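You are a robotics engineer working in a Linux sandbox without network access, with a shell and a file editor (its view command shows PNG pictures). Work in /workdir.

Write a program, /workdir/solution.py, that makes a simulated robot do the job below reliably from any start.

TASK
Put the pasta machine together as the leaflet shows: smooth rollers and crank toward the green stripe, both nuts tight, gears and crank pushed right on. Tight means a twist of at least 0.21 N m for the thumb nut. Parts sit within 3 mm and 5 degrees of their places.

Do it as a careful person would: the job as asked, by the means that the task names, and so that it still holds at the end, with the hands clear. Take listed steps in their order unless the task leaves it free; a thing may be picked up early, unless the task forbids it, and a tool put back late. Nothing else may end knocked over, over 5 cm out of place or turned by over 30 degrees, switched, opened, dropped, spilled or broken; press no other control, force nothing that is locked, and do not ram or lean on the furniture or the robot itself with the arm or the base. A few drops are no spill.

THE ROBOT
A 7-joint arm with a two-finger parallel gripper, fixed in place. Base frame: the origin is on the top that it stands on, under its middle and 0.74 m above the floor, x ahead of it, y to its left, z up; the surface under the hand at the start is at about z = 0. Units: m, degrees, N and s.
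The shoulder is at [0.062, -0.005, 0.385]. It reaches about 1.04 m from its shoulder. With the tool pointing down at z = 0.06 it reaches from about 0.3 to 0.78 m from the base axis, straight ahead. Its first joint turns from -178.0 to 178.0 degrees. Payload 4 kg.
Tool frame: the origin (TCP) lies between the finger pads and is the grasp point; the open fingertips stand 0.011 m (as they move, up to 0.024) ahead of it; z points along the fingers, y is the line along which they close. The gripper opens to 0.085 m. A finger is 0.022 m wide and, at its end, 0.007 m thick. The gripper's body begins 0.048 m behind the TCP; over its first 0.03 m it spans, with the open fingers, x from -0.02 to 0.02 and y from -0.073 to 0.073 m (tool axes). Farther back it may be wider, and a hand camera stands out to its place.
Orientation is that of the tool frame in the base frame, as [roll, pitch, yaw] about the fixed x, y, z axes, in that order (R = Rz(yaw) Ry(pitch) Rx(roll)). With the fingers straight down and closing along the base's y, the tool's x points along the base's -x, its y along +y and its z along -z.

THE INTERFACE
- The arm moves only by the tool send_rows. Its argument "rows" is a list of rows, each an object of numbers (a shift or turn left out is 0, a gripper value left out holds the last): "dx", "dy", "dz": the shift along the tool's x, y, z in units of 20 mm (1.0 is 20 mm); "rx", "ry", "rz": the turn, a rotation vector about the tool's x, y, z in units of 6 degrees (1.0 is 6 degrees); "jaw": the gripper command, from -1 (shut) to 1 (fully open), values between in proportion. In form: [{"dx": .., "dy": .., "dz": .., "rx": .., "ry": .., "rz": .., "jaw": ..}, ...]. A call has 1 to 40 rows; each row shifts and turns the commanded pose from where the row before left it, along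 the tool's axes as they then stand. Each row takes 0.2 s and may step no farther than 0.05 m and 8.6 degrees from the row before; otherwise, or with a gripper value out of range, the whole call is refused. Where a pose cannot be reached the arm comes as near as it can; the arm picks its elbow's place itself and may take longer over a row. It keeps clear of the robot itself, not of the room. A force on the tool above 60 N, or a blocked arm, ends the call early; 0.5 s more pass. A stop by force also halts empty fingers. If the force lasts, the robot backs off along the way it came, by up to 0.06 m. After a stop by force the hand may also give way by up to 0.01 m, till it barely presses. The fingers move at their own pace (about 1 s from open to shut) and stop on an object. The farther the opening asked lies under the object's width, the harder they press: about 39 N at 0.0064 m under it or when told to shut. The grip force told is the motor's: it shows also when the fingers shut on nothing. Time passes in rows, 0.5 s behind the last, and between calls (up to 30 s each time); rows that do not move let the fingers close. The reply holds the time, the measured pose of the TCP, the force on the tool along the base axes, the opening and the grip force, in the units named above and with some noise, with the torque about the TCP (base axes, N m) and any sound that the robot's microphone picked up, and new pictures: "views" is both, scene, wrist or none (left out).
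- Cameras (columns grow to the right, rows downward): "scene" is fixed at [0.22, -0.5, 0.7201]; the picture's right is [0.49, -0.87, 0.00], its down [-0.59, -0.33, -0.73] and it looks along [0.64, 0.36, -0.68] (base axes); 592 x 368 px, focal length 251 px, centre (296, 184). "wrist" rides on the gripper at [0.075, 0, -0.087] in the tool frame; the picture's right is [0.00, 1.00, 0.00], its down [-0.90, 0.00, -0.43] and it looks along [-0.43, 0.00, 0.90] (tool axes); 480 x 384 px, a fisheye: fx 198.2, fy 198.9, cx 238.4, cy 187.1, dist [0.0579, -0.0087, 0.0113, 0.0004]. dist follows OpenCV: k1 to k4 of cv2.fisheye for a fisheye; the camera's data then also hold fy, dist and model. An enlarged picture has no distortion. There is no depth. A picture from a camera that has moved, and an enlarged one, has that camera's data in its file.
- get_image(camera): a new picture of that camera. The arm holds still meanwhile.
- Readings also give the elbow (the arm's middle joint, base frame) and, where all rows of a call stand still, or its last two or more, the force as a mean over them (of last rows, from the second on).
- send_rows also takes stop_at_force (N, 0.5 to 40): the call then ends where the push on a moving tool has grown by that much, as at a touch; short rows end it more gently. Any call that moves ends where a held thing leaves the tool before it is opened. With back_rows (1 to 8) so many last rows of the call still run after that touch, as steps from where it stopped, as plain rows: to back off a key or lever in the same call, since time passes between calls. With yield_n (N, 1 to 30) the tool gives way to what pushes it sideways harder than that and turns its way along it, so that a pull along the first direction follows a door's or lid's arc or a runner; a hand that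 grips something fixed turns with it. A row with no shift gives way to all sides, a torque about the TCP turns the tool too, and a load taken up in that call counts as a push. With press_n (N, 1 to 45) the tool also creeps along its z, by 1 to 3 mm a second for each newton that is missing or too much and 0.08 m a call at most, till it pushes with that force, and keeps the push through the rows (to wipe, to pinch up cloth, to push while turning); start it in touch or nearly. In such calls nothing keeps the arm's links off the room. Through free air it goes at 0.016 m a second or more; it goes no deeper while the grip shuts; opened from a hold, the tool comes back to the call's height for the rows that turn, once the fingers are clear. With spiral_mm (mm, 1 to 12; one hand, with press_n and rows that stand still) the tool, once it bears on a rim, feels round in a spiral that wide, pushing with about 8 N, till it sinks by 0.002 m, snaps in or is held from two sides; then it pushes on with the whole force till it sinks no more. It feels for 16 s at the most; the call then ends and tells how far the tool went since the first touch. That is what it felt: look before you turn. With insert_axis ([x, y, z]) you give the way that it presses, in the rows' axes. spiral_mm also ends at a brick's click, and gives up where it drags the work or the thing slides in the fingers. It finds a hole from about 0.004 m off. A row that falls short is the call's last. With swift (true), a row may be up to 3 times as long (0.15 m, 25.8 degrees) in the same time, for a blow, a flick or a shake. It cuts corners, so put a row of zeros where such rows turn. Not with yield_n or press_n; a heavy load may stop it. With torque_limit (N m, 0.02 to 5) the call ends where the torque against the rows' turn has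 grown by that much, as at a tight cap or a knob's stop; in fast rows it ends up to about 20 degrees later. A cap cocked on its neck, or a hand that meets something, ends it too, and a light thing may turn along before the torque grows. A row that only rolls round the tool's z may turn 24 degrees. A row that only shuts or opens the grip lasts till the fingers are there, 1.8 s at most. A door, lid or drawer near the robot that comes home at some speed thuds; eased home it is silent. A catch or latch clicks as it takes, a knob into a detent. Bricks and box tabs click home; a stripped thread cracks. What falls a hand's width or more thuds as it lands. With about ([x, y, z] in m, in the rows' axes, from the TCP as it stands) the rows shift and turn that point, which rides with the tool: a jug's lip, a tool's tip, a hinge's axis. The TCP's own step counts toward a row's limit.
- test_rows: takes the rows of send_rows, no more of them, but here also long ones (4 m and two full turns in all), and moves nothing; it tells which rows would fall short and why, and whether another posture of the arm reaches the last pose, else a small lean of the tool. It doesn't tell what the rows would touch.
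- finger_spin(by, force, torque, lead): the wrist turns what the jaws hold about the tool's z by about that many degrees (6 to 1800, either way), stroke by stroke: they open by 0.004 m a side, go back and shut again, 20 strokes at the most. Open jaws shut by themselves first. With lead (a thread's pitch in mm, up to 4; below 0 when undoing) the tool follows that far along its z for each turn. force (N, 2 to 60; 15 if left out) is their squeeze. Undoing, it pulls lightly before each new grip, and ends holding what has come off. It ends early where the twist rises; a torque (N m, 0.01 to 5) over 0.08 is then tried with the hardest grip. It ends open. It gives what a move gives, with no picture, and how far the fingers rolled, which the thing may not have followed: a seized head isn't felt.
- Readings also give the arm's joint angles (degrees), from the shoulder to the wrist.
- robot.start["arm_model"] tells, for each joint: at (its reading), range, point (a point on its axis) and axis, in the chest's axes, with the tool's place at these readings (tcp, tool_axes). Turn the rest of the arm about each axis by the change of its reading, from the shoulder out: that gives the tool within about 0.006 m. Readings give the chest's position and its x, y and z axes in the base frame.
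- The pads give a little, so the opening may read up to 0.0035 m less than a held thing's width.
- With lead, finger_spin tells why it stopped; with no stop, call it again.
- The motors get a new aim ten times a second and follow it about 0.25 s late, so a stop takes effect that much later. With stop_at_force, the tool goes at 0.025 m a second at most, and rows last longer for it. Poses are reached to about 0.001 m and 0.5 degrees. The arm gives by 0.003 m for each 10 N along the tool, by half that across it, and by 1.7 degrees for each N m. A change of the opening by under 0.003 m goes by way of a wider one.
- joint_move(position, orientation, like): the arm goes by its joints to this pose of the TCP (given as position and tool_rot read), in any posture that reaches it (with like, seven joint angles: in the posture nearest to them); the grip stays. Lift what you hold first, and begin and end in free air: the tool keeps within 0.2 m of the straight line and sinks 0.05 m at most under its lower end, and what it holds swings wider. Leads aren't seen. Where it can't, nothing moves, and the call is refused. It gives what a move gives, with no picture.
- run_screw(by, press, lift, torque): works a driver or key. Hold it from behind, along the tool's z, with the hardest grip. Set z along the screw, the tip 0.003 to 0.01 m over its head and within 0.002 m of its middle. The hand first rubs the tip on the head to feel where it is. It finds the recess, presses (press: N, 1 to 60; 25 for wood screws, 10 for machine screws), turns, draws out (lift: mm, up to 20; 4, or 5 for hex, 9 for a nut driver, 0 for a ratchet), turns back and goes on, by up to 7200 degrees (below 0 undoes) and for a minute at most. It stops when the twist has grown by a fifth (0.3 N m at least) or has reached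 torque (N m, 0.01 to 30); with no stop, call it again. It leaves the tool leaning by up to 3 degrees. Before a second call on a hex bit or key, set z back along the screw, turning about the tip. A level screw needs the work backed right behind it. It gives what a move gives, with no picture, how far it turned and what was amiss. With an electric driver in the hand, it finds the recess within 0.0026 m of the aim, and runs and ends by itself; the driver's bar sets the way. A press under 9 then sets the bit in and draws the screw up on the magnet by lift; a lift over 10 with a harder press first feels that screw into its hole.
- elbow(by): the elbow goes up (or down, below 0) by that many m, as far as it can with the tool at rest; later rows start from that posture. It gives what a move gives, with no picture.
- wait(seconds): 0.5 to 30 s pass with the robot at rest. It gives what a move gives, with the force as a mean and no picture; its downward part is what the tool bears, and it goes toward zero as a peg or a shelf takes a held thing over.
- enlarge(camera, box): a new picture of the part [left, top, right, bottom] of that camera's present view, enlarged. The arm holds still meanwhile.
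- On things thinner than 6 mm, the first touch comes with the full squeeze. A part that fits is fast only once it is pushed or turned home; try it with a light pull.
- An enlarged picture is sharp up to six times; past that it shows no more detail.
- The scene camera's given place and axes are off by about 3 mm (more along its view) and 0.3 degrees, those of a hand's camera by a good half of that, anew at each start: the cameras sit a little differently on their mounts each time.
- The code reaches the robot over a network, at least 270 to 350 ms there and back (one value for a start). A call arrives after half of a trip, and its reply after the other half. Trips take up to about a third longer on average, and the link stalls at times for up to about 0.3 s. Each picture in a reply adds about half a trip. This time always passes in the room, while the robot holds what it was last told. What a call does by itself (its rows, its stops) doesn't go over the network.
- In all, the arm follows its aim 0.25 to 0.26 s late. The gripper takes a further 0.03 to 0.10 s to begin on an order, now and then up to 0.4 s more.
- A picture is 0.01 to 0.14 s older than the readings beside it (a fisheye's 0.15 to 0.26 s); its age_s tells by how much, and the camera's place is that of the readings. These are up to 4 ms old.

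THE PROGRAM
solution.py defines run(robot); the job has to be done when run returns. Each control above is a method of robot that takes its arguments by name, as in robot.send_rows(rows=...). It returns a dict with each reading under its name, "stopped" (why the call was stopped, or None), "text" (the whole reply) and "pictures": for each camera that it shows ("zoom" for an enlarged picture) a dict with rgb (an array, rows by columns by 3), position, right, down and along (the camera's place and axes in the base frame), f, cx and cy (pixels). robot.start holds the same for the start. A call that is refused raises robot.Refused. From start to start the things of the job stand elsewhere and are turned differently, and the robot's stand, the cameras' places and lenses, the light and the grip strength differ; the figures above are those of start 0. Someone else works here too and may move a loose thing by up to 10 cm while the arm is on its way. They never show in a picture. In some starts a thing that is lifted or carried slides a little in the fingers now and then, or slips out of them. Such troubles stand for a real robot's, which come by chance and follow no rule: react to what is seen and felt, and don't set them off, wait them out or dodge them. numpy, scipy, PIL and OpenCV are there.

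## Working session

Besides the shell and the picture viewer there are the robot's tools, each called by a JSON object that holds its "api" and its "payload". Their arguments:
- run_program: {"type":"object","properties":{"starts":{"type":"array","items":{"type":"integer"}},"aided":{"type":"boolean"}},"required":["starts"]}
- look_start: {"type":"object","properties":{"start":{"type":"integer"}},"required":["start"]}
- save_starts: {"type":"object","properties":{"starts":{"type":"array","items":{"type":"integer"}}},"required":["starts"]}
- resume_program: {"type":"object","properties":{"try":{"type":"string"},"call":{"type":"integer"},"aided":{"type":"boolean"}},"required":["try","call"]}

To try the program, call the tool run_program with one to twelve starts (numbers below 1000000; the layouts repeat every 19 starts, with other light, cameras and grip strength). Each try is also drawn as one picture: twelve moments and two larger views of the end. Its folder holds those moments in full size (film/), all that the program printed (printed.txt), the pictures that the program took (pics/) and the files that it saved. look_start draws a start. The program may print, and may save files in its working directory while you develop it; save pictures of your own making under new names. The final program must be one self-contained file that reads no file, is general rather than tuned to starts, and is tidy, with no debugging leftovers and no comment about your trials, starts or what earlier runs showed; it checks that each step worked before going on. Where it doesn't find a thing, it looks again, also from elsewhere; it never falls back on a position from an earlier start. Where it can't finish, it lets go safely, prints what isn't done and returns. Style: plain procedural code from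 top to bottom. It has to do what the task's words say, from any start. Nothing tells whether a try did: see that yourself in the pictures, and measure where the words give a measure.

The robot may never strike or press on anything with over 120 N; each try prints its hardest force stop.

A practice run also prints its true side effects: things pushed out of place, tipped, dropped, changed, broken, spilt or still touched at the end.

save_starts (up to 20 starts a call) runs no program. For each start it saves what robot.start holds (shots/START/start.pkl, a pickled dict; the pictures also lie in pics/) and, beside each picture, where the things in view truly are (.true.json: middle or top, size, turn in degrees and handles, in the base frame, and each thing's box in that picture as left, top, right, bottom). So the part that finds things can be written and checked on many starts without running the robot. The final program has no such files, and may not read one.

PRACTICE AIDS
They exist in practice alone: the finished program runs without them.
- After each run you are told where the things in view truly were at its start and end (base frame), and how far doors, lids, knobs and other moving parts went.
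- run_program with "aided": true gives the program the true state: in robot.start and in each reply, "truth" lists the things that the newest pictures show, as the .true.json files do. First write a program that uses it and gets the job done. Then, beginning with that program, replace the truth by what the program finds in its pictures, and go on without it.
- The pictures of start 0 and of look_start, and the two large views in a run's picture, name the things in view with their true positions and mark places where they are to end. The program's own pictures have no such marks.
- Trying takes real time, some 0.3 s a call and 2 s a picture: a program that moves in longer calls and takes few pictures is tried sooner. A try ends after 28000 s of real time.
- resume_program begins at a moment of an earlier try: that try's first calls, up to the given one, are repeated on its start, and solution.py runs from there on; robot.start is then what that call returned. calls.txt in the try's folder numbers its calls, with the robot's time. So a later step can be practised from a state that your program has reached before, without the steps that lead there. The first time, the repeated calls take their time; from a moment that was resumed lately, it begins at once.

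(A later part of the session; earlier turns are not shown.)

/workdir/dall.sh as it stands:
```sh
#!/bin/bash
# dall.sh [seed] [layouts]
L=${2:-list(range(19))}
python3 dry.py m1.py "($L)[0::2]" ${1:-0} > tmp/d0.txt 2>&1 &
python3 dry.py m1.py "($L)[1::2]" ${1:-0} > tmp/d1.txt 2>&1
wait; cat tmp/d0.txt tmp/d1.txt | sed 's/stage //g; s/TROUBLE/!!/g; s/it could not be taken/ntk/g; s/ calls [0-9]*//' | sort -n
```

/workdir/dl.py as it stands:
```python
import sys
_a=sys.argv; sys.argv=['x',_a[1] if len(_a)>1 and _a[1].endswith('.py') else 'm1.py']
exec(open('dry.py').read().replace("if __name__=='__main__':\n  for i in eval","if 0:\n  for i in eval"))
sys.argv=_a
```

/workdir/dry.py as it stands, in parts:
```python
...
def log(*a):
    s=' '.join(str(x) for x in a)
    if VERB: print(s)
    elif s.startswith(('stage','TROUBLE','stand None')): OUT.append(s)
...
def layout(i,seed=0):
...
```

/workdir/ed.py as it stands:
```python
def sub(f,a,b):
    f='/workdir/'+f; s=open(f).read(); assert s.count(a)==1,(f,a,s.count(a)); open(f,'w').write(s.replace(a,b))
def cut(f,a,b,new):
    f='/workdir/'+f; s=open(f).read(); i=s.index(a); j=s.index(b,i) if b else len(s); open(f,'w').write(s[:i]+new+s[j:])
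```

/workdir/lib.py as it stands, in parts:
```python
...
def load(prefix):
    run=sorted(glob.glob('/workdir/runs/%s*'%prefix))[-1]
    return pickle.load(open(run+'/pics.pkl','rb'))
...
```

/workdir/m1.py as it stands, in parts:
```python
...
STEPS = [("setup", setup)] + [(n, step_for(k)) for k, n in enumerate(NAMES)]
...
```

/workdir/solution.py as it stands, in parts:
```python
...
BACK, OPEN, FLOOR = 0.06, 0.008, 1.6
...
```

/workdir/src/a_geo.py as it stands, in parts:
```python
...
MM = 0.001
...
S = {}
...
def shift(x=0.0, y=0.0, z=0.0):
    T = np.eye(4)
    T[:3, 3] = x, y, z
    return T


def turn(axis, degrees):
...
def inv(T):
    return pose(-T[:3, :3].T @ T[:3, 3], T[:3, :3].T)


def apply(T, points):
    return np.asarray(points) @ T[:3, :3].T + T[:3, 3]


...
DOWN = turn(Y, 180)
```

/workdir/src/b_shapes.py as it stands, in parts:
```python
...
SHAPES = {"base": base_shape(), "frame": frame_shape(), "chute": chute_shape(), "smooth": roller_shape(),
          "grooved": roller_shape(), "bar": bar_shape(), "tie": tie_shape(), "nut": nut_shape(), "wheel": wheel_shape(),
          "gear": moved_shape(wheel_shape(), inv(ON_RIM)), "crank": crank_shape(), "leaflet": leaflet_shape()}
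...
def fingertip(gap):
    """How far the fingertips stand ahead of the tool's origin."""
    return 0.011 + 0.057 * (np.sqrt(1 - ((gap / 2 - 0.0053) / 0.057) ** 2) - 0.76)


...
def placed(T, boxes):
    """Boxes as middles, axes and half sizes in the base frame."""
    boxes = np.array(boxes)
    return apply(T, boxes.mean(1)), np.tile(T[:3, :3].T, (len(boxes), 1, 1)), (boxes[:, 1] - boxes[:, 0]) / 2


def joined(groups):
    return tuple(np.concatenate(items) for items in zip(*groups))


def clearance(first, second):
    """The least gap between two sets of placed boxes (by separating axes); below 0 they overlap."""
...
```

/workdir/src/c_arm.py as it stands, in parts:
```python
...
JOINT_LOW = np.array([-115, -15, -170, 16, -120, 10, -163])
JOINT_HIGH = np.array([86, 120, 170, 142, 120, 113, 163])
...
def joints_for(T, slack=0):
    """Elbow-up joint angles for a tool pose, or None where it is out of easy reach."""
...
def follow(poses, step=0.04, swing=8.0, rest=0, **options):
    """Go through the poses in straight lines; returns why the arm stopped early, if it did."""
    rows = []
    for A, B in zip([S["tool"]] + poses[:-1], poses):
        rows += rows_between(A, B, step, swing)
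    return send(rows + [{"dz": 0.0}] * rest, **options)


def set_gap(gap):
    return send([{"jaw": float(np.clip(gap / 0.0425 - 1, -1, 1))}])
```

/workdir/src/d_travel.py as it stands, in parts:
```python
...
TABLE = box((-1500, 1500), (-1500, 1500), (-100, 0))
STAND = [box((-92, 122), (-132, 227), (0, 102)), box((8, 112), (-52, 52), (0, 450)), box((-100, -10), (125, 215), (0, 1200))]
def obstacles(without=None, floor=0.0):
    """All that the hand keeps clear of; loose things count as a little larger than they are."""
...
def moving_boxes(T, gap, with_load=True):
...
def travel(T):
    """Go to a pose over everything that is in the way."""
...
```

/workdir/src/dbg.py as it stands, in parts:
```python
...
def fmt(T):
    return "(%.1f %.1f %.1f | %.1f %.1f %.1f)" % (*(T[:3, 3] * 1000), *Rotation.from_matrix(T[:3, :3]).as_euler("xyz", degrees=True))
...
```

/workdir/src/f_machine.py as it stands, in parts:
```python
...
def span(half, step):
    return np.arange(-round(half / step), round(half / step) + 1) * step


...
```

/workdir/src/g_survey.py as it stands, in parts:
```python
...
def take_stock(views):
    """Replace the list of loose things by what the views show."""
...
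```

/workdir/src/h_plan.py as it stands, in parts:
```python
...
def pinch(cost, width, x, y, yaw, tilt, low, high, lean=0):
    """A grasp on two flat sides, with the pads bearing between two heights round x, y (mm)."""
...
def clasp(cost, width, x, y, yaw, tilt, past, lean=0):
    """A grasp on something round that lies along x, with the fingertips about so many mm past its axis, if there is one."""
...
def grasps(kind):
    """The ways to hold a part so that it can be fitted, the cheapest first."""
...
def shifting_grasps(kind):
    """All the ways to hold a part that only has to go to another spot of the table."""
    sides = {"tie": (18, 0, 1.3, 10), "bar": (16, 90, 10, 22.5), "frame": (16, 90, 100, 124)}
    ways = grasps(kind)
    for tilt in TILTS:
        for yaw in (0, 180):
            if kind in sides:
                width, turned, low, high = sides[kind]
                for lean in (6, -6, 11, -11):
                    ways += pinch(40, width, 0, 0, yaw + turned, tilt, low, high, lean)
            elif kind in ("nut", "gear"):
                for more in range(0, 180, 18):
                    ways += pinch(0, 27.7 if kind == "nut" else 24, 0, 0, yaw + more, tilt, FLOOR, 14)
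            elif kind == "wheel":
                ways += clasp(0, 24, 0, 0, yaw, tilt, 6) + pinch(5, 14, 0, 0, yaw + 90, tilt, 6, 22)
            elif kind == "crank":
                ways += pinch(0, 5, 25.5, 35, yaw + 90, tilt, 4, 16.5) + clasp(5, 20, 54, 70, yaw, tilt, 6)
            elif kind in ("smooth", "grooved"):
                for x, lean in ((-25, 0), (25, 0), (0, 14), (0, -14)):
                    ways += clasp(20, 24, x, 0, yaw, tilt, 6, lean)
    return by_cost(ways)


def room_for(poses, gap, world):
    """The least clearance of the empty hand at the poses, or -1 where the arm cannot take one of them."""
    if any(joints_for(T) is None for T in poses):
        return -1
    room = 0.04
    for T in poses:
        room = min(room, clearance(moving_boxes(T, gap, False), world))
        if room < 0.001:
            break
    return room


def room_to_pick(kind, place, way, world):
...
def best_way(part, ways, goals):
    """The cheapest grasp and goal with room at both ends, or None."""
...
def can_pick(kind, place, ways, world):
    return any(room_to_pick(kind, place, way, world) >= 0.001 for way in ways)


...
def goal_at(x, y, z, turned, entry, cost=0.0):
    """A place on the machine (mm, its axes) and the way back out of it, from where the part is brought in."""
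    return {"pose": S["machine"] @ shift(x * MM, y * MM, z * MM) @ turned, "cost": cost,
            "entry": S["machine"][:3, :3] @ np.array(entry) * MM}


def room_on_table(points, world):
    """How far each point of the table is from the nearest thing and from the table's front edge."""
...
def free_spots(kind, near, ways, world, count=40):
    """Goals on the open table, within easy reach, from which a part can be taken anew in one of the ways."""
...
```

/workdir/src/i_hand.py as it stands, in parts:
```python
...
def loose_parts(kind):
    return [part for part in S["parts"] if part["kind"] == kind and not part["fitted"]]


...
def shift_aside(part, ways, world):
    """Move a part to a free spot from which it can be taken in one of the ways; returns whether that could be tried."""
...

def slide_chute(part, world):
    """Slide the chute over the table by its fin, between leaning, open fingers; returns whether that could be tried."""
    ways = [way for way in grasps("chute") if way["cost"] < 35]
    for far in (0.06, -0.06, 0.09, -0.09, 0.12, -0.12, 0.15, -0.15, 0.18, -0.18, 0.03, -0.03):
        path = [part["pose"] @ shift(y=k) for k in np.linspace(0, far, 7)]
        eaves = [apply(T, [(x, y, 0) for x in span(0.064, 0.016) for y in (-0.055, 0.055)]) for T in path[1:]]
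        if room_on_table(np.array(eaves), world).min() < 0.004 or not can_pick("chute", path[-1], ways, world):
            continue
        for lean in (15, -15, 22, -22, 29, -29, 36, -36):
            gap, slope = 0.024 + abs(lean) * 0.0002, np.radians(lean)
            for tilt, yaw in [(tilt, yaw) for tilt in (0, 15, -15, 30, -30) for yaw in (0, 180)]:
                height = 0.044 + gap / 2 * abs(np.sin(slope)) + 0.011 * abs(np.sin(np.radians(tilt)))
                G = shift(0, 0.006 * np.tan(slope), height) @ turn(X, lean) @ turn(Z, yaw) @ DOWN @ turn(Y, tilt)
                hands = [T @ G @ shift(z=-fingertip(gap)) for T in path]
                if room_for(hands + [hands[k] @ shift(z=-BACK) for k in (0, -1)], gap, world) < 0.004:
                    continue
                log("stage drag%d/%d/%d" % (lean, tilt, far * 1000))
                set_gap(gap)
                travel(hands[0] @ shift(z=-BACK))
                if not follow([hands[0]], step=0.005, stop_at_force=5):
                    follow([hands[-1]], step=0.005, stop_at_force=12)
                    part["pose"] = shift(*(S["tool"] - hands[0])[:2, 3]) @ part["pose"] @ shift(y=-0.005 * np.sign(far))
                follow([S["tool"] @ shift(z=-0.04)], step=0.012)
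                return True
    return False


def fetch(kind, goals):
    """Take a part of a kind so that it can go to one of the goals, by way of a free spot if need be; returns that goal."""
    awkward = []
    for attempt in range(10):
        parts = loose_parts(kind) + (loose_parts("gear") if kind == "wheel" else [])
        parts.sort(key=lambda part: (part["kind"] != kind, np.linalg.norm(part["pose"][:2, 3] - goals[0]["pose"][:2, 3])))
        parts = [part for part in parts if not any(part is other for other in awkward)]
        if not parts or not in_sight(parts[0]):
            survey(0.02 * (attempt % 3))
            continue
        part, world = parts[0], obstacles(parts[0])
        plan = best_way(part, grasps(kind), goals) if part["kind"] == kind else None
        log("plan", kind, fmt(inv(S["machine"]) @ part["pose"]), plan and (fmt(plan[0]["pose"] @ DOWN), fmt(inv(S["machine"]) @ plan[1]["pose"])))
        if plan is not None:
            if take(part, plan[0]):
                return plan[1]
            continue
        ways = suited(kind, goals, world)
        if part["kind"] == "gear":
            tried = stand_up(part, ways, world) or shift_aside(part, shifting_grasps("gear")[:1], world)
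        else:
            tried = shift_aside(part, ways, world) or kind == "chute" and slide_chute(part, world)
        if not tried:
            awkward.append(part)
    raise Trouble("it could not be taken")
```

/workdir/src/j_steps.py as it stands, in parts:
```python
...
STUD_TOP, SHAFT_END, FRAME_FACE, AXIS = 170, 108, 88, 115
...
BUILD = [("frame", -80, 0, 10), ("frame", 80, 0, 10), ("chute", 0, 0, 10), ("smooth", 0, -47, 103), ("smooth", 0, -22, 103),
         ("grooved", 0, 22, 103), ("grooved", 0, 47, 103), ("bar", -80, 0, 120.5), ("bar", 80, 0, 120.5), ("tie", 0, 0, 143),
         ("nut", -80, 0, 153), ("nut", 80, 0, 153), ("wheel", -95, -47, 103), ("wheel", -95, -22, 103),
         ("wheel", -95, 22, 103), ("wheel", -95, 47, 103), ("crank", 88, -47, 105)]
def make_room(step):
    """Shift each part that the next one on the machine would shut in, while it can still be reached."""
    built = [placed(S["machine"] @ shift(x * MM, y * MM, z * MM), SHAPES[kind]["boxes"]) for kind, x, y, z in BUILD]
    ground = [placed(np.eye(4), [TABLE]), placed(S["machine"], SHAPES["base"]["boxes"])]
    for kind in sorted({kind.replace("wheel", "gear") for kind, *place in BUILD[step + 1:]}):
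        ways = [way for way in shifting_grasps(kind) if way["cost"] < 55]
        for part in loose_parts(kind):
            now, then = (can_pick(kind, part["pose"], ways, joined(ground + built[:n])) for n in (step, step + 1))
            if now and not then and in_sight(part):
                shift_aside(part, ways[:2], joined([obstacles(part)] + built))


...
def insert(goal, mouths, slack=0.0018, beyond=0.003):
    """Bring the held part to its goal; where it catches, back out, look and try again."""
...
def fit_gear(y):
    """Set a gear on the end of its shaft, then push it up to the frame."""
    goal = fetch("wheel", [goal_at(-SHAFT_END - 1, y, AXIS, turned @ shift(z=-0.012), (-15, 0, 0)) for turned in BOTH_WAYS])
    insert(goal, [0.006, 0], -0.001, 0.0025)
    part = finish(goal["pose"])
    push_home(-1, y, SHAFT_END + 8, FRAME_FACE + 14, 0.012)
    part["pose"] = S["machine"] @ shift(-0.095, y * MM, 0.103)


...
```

```bash
cd /workdir && python3 - <<'EOF'
exec(open('/workdir/ed.py').read())
sub('src/j_steps.py','goal_at(-SHAFT_END - 0.5, y, AXIS, turned @ shift(z=-0.012), (-16, 0, 0))','goal_at(-SHAFT_END - 1, y, AXIS, turned @ shift(z=-0.012), (-15, 0, 0))')
sub('src/j_steps.py','insert(goal, [0.0065, 0], 0.0015, 0.0)','insert(goal, [0.006, 0], -0.001, 0.0025)')
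EOF
cat > t9.py <<'EOF'
exec(open('dl.py').read())
from collections import Counter
def why(kind,place,way,world):
    T=place@way['pose']
    way_in=[T,T@shift(z=-0.015),T@shift(z=-0.035),T@shift(z=-BACK),shift(z=0.025)@T]
    for U in way_in:
        if joints_for(U) is None:
            q=joints_for(U,90)
            return 'ik' if q is None else 'j'+''.join(str(k+1) for k in range(7) if not JOINT_LOW[k]<q[k]<JOINT_HIGH[k])
    for U in way_in:
        mb=moving_boxes(U,way['width']+OPEN,False)
        if clearance(mb,world)<0.001:
            for j in range(len(world[0])):
                for i in range(len(mb[0])):
                    if clearance(tuple(a[i:i+1] for a in mb),tuple(a[j:j+1] for a in world))<0.001: return 'h%d-w%d@%s'%(i,j,np.round(apply(inv(S['machine']),world[0][j])*1000).astype(int))
    return 'ok' if room_to_pick(kind,place,way,world)>=0.001 else 'own'
for i,upto,k in eval(sys.argv[1]):
    layout(i)
    for name,step in STEPS[1:]:
        if name==upto: break
        try: step()
        except Trouble as e: S['held']=None
    VERB=True
    for p in loose_parts(k):
        print(i,k,fmt(inv(S['machine'])@p['pose']),Counter(why(k,p['pose'],w,obstacles(p)) for w in shifting_grasps(k)).most_common(8))
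    try: dict(STEPS)[upto]()
    except Trouble as e: print(e)
    for p in loose_parts(k):
        print(i,k,fmt(inv(S['machine'])@p['pose']),Counter(why(k,p['pose'],w,obstacles(p)) for w in shifting_grasps(k)).most_common(8))
    VERB=False
EOF
python3 t9.py "[(0,'chute','chute'),(10,'roller1','tie'),(13,'crank','crank')]" | grep -v "close\|  in\|seat" | cut -c1-260
```

```text
0 chute (-464.6 108.9 0.0 | 0.0 0.0 87.0) [('ik', 130)]
plan chute (-464.6 108.9 0.0 | 0.0 0.0 87.0) None
stage chute None
stage drag22/0/-90
plan chute (-379.7 104.4 0.0 | 0.0 0.0 87.0) None
stage chute None
it could not be taken
0 chute (-379.7 104.4 0.0 | 0.0 0.0 87.0) [('ik', 102), ('j4', 28)]
10 tie (-25.5 -111.0 0.0 | 0.0 0.0 1.0) [('ok', 29), ('ik', 24), ('h8-w16@[-80   0  61]', 13), ('j5', 11), ('j7', 10), ('h12-w29@[ 80 -57 122]', 6), ('h7-w16@[-80   0  61]', 6), ('j4', 6)]
stage tie None
plan smooth (-276.5 -148.5 0.0 | 0.0 0.0 -7.0) ('(-0.0 0.0 30.3 | 0.0 -0.0 0.0)', '(0.0 -47.0 103.0 | 0.0 0.0 180.0)')
10 tie (-25.5 -111.0 0.0 | 0.0 0.0 1.0) [('h8-w47@[  0 -47 115]', 29), ('ik', 24), ('h8-w16@[-80   0  61]', 13), ('j5', 11), ('j7', 10), ('h12-w29@[ 80 -57 122]', 6), ('h7-w16@[-80   0  61]', 6), ('j4', 6)]
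13 crank (233.7 54.6 0.0 | 0.0 0.0 -91.0) [('ik', 26), ('j7', 8), ('j45', 4), ('j46', 4), ('h12-w6@[80  0 89]', 3), ('h1-w1@[435  68  51]', 3), ('j14', 2), ('h11-w0@[450 115 -50]', 2)]
plan crank (233.7 54.6 0.0 | 0.0 0.0 -91.0) None
stage crank None
it could not be taken
13 crank (233.7 54.6 0.0 | 0.0 0.0 -91.0) [('ik', 26), ('j7', 8), ('j45', 4), ('j46', 4), ('h12-w6@[80  0 89]', 3), ('h1-w1@[435  68  51]', 3), ('j14', 2), ('h11-w0@[450 115 -50]', 2)]
```

```bash
cd /workdir && python3 - <<'EOF'
exec(open('/workdir/ed.py').read())
sub('src/h_plan.py','''                ways += pinch(0, 5, 25.5, 35, yaw + 90, tilt, 4, 16.5) + clasp(5, 20, 54, 70, yaw, tilt, 6)
''','''                for y in (25, 35, 45):
                    ways += pinch(abs(y - 35) / 3, 5, 25.5, y, yaw + 90, tilt, 4, 16.5)
                for x, y in ((5, 0), (10, 0), (48, 70), (64, 70)):
                    ways += clasp(5, 20, x, y, yaw, tilt, 6)
''')
sub('src/j_steps.py','placed(np.eye(4), [TABLE]), placed(S["machine"], SHAPES["base"]','placed(np.eye(4), [TABLE] + STAND), placed(S["machine"], SHAPES["base"]')
sub('src/i_hand.py','or not can_pick("chute", path[-1], ways, world):','or not all(can_pick("chute", T, ways, world) for T in path[-2:]):')
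sub('src/j_steps.py','shift_aside(part, ways[:2], joined','shift_aside(part, [way for way in ways if way["cost"] < 15], joined')
EOF
cat >> t9.py <<'EOF'
EOF
cat > t12.py <<'EOF'
exec(open('dl.py').read())
layout(10)
for name,step in STEPS[1:4]: step()
p=loose_parts('tie')[0]
built = [placed(S["machine"] @ shift(x * MM, y * MM, z * MM), SHAPES[kind]["boxes"]) for kind, x, y, z in BUILD]
sp=free_spots('tie',p['pose'][:3,3],[w for w in shifting_grasps('tie') if w['cost']<15],joined([obstacles(p)]+built))
print(len(sp),[fmt(inv(S['machine'])@s['pose']) for s in sp[:6]])
print(best_way(p,shifting_grasps('tie'),sp) is not None)
print([(q['kind'],fmt(inv(S['machine'])@q['pose'])) for q in S['parts'] if not q['fitted']])
EOF
python3 t12.py; ./dall.sh
```

```text
24 ['(-440.0 -60.0 0.0 | 0.0 0.0 60.0)', '(-440.0 -60.0 0.0 | 0.0 0.0 -120.0)', '(-440.0 -120.0 0.0 | 0.0 0.0 60.0)', '(-440.0 -120.0 0.0 | 0.0 0.0 -120.0)', '(-440.0 -80.0 0.0 | 0.0 0.0 90.0)', '(-440.0 -80.0 0.0 | 0.0 0.0 -90.0)']
True
[('leaflet', '(73.0 186.6 0.0 | 0.0 0.0 0.0)'), ('bar', '(-258.1 9.9 0.0 | 0.0 0.0 -171.0)'), ('bar', '(223.4 94.0 0.0 | 0.0 0.0 -5.0)'), ('smooth', '(-281.4 -215.7 0.0 | 0.0 0.0 -3.0)'), ('gear', '(-77.1 -158.4 0.0 | 0.0 0.0 -140.0)'), ('smooth', '(-276.5 -148.5 0.0 | 0.0 0.0 -7.0)'), ('gear', '(-29.7 -188.8 0.0 | 0.0 0.0 -83.0)'), ('grooved', '(316.1 -66.5 0.0 | 0.0 0.0 9.0)'), ('gear', '(27.6 -185.3 0.0 | 0.0 0.0 25.0)'), ('grooved', '(239.7 -173.9 0.0 | 0.0 0.0 -6.0)'), ('gear', '(79.2 -207.2 0.0 | 0.0 0.0 90.0)'), ('tie', '(-25.5 -111.0 0.0 | 0.0 0.0 1.0)'), ('crank', '(311.5 147.1 0.0 | 0.0 0.0 -91.0)'), ('nut', '(-181.7 -76.4 0.0 | 0.0 0.0 -32.0)'), ('nut', '(162.7 -111.8 0.0 | 0.0 0.0 0.0)')]
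0 cpu 12 sim 837 chute: chute None; SURVEY; !! ntk | crank: crank
1 cpu 12 sim 943 chute: chute | roller1: tie | nut1: nut
2 cpu 14 sim 974 roller4: grooved | nut2: nut | crank: crank
3 cpu 11 sim 908 roller1: tie | crank: crank
4 cpu 13 sim 920 nut1: nut | nut2: nut | crank: crank
5 cpu 11 sim 913 nut1: nut
6 cpu 12 sim 959 roller1: tie | nut1: nut | crank: crank
7 cpu 10 sim 903 chute: chute None; drag-15/0/60 | roller4: bar | crank: crank
8 cpu 10 sim 928 nut1: nut | crank: crank
9 cpu 12 sim 961 roller1: tie | nut1: nut | crank: crank
10 cpu 12 sim 992 chute: chute | roller1: tie | roller4: grooved | crank: crank
11 cpu 15 sim 1054 chute: chute | roller4: grooved | nut1: nut | crank: crank
12 cpu 13 sim 979 chute: chute | roller1: tie | roller4: grooved
13 cpu 9 sim 895 roller1: tie | crank: crank
14 cpu 13 sim 981 chute: chute None; drag15/15/-60; drag15/15/30 | roller1: tie | roller2: smooth | crank: crank
15 cpu 10 sim 896 chute: chute | crank: crank
16 cpu 10 sim 884 nut1: nut | crank: crank
17 cpu 16 sim 1026 chute: chute | roller1: tie | roller4: grooved | crank: crank
18 cpu 14 sim 1055 chute: chute | roller1: tie | roller4: grooved | nut2: nut | crank: crank
```

```bash
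cd /workdir && python3 - <<'EOF'
exec(open('/workdir/ed.py').read())
cut('src/i_hand.py','def slide_chute','def fetch','''def slide_chute(part, ways, world):
    """Slide the chute over the table by its fin till it can be taken; returns whether that could be tried."""
    options = [(far * side, grips) for grips in (ways, grasps("chute")) for far in np.arange(0.03, 0.22, 0.015) for side in (1, -1)]
    for far, grips in options:
        path = [part["pose"] @ shift(y=k) for k in np.linspace(0, far, 7)]
        eaves = [apply(T, [(x, y, 0) for x in span(0.064, 0.016) for y in (-0.055, 0.055)]) for T in path[1:]]
        ends = [path[-1] @ shift(y=-k * np.sign(far)) for k in (0, 0.012)]
        if room_on_table(np.array(eaves), world).min() < 0.004 or not all(can_pick("chute", T, grips, world) for T in ends):
            continue
        for G, gap in astride_fin():
            hands = [T @ G for T in path]
            if room_for(hands + [hands[k] @ shift(z=-BACK) for k in (0, -1)], gap, world) < 0.004:
                continue
            log("stage drag%d" % (far * 1000), fmt(G @ DOWN))
            set_gap(gap)
            travel(hands[0] @ shift(z=-BACK))
            if not follow([hands[0]], step=0.005, stop_at_force=5):
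                follow([hands[-1]], step=0.005, stop_at_force=12)
                part["pose"] = shift(*(S["tool"] - hands[0])[:2, 3]) @ part["pose"] @ shift(y=-0.005 * np.sign(far))
            follow([S["tool"] @ shift(z=-0.04)], step=0.012)
            return True
    return False


''')
sub('src/i_hand.py','slide_chute(part, world)\n','slide_chute(part, ways, world)\n')
sub('src/h_plan.py','def room_for(','''def astride_fin():
    """Poses and openings with which the fingers stand loosely on both sides of the chute's fin, the least slanting first."""
    for lean in (0, 15, -15, 22, -22, 29, -29, 36, -36):
        gap, slope = 0.024 + abs(lean) * 0.0002, np.radians(lean)
        for tilt in (0, 15, -15, 30, -30):
            height = 0.044 + gap / 2 * abs(np.sin(slope)) + 0.011 * abs(np.sin(np.radians(tilt)))
            for yaw in (0, 180):
                tip = shift(0, 0.006 * np.tan(slope), height) @ turn(X, lean) @ turn(Z, yaw) @ DOWN @ turn(Y, tilt)
                yield tip @ shift(z=-fingertip(gap)), gap


def room_for(''')
EOF
./dall.sh 0 "[0,7,14,13]"; ./dall.sh 1; ./dall.sh 2
```

```text
0 cpu 11 sim 837 chute: chute None; SURVEY; !! ntk | crank: crank
7 cpu 13 sim 903 chute: chute None; drag45 | roller4: bar | crank: crank
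13 cpu 11 sim 895 roller1: tie | crank: crank
14 cpu 15 sim 950 chute: chute None; drag-75 | roller1: tie | roller2: smooth | crank: crank
0 cpu 12 sim 835 chute: chute None; SURVEY; !! ntk | crank: crank
1 cpu 13 sim 937 chute: chute | roller1: tie | nut1: nut
2 cpu 16 sim 962 roller4: grooved | crank: crank
3 cpu 13 sim 907 roller1: tie | crank: crank
4 cpu 14 sim 896 nut1: nut | crank: crank
5 cpu 14 sim 940 chute: chute | nut1: nut
6 cpu 16 sim 904 nut1: nut | crank: crank
7 cpu 16 sim 905 chute: chute None; drag45 | roller4: bar | crank: crank
8 cpu 18 sim 954 nut1: nut | crank: crank
9 cpu 15 sim 950 roller1: tie | nut1: nut | crank: crank
10 cpu 18 sim 940 chute: chute | roller1: tie | roller4: grooved | crank: crank None; SURVEY; !! ntk
11 cpu 18 sim 1036 chute: chute | roller4: grooved | nut1: nut | crank: crank
12 cpu 19 sim 1011 chute: chute | roller1: tie | roller4: grooved | nut2: nut
13 cpu 14 sim 891 roller1: tie | crank: crank
14 cpu 19 sim 1067 chute: chute None; drag-30; drag30; !! ntk | roller1: tie | roller2: smooth | crank: crank
15 cpu 16 sim 916 nut1: nut | crank: crank
16 cpu 14 sim 889 nut1: nut | crank: crank
17 cpu 13 sim 1027 chute: chute | roller1: tie | roller4: grooved | crank: crank
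18 cpu 20 sim 996 chute: chute | roller1: tie | roller4: grooved
0 cpu 16 sim 832 chute: chute None; SURVEY; !! ntk | crank: crank
1 cpu 18 sim 938 chute: chute | roller1: tie | nut1: nut
2 cpu 19 sim 949 roller4: grooved | crank: crank
3 cpu 16 sim 992 chute: chute | roller1: tie | bar2: bar | crank: crank
4 cpu 20 sim 953 chute: chute | nut1: nut | nut2: nut | crank: crank
5 cpu 14 sim 856 tie: tie None; SURVEY; !! ntk
6 cpu 17 sim 959 roller1: tie | roller3: grooved | nut2: nut | crank: crank
7 cpu 21 sim 983 chute: chute None; drag45 | roller2: smooth | roller4: bar | nut2: nut | crank: crank
8 cpu 18 sim 964 roller2: smooth | nut1: nut | crank: crank
9 cpu 15 sim 905 roller1: tie | nut1: nut | crank: crank
10 cpu 21 sim 964 chute: chute | roller1: tie None | roller4: grooved | tie: tie None; SURVEY; !! ntk | nut1: nut | crank: crank
11 cpu 21 sim 1042 chute: chute | roller4: grooved | nut1: nut | crank: crank
12 cpu 22 sim 1028 chute: chute | roller1: tie | roller4: grooved | crank: crank
13 cpu 14 sim 896 roller1: tie | crank: crank
14 cpu 19 sim 951 chute: chute None; drag-75 | roller1: tie | roller2: smooth | crank: crank
15 cpu 15 sim 884 chute: chute | crank: crank
16 cpu 15 sim 885 nut1: nut | crank: crank
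17 cpu 17 sim 899 chute: chute | roller1: tie | roller3: grooved None; SURVEY; !! ntk | roller4: grooved None; SURVEY; !! ntk | crank: crank
18 cpu 23 sim 1031 chute: chute | roller1: tie | roller4: grooved | crank: crank
```

```bash
cd /workdir && cat > t12.py <<'EOF'
exec(open('dl.py').read())
layout(0)
for name,step in STEPS[1:3]: step()
part=loose_parts('chute')[0]; world=obstacles(part)
print([(q['kind'],fmt(inv(S['machine'])@q['pose'])) for q in S['parts'] if q['kind'] in('leaflet','bar','chute')])
for far in -np.arange(0.09,0.22,0.015):
    path = [part["pose"] @ shift(y=k) for k in np.linspace(0, far, 7)]
    eaves = [apply(T, [(x, y, 0) for x in span(0.064, 0.016) for y in (-0.055, 0.055)]) for T in path[1:]]
    print('%.3f %.3f'%(far,room_on_table(np.array(eaves), world).min()),can_pick('chute',path[-1],grasps('chute'),world),max(room_for([T@G for T in path],gap,world) for G,gap in astride_fin()))
P=load('008_start0'); S['mount']=P['info']['mount']; S['table']=S['machine']=P['info']['machine']
S['parts']=[{'kind':'base','pose':S['machine'],'fitted':True}]
exec(open('src/g_survey.py').read())
take_stock([vw(p) for n,p in P.items() if 'survey' in n])
print([(q['kind'],fmt(inv(S['machine'])@q['pose'])) for q in S['parts'] if q['kind'] in('leaflet','bar','chute')])
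EOF
python3 t12.py; grep -A3 "close " runs/012_start13/log.txt >/dev/null; awk '/^  close/{k=$2} /^  held/{print k, prev} {prev=$0}' runs/012_start13/log.txt | cut -c1-130
```

```text
[('leaflet', '(0.0 200.0 0.0 | 0.0 0.0 0.0)'), ('bar', '(-309.0 24.0 0.0 | 0.0 0.0 101.0)'), ('bar', '(333.0 -55.2 0.0 | 0.0 0.0 115.0)'), ('chute', '(-464.6 108.9 0.0 | 0.0 0.0 87.0)')]
-0.090 0.006 True 0.04
-0.105 0.002 True 0.04
-0.120 0.000 True 0.04
-0.135 0.000 True 0.04
-0.150 0.000 True 0.04
-0.165 0.000 True 0.04
-0.180 0.000 True 0.04
-0.195 0.000 True 0.04
-0.210 0.000 True 0.04
[('leaflet', '(-76.0 160.0 0.0 | 0.0 0.0 -6.0)'), ('bar', '(-309.2 22.8 0.0 | 0.0 0.0 100.5)'), ('chute', '(-464.8 107.2 0.0 | 0.0 0.0 87.3)'), ('bar', '(333.4 -54.8 0.0 | 0.0 0.0 114.4)')]
frame     #64 t129 (-79.1 -0.3 303.0 | -0.2 0.1 90.3) F [ 0.7  0.3 -2.9] M [-0.03  0.02  0.02] g16.1/22 q 7 29 -10 88 5 64 72
frame     #83 t168 (79.1 -4.6 303.6 | -0.1 -20.4 90.1) F [-0.5 -1.1 -3.6] M [-0.01  0.01  0.03] g16.0/22 q 27 19 -11 108 21 68 41
chute     #102 t214 (-14.0 -0.7 253.2 | 0.1 -9.9 0.1) F [ 0.2 -0.6 -1.7] M [-0.01  0.02  0.01] g12.0/22 q 19 31 7 95 -6 64 -9
smooth     #146 t322 (1.0 -47.8 175.9 | 0.4 -0.0 0.3) F [-0.5 -0.9 -1.6] M [ 0.02  0.01 -0.02] g24.0/22 q 23 34 1 109 0 38 -22
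smooth     #164 t358 (3.3 -6.4 164.9 | -55.4 6.1 -8.0) F [ 0.4  0.1 -2.6] M [0.03 0.02 0.  ] g23.6/22 q -49 60 -39 123 -53 27 70
grooved     #186 t407 (2.9 32.8 173.9 | 29.8 -8.7 175.1) F [ 0.   0.6 -3.2] M [ 0.02 -0.01 -0.01] g23.9/22 q 19 40 43 128 -78 58 -
grooved     #205 t452 (0.3 61.8 173.0 | 44.1 -0.1 179.8) F [ 0.6 -0.2 -2.6] M [0.01 0.01 0.04] g23.8/22 q -16 45 9 112 -55 61 -112
bar     #224 t490 (-80.4 -0.3 216.4 | 0.0 -0.1 -89.7) F [ 0.3  0.2 -0.4] M [-0.01  0.01  0.  ] g16.0/22 q 24 36 16 95 -12 51 -92
bar     #243 t530 (80.0 -1.2 217.4 | -0.2 -0.4 89.7) F [-0.2 -0.2 -0.2] M [-0.   -0.01  0.  ] g16.2/21 q -2 23 -29 122 18 39 50
tie     #264 t571 (-218.9 77.2 58.3 | 11.0 -0.1 -0.5) F [-0.2 -1.2 -0.8] M [-0.   -0.03 -0.02] g18.3/21 q 15 65 13 67 -1 51 -9
tie     #282 t604 (0.2 -1.3 206.2 | 0.1 -0.3 -0.2) F [-0.6 -0.1 -1.4] M [ 0.02 -0.03 -0.02] g18.0/22 q 22 29 7 110 -5 41 -12
nut     #301 t636 (-80.4 -0.8 204.9 | 0.3 -0.1 -0.1) F [ 0.2  0.1 -0.6] M [ 0.01 -0.05  0.01] g27.7/21 q 18 36 6 95 -4 49 -10
```

```bash
cd /workdir; ls; wc -l src/*
```

```text
dall.sh
dims.py
dl.py
draw.py
dry.py
e1.py
e2.py
e3.py
e4.py
e5.py
ed.py
kin.py
lg.sh
lib.py
m1.py
mk.py
mk.sh
mont.py
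pics
runs
sheet.py
shots
show.py
solution.py
src
start0
t1.py
t10.py
t11.py
t12.py
t2.py
t3.py
t4.py
t5.py
t6.py
t7.py
t8.py
t9.py
tcal.py
tcal2.py
tdet.py
tlay.py
tmp
tplan.py
vis.py
x0.py
x1.py
x2.py
xlib.py
   80 src/a_geo.py
  222 src/b_shapes.py
   75 src/c_arm.py
  110 src/d_travel.py
   50 src/dbg.py
  217 src/e_see.py
  105 src/f_machine.py
  265 src/g_survey.py
  218 src/h_plan.py
  169 src/i_hand.py
  174 src/j_steps.py
 1685 total
```

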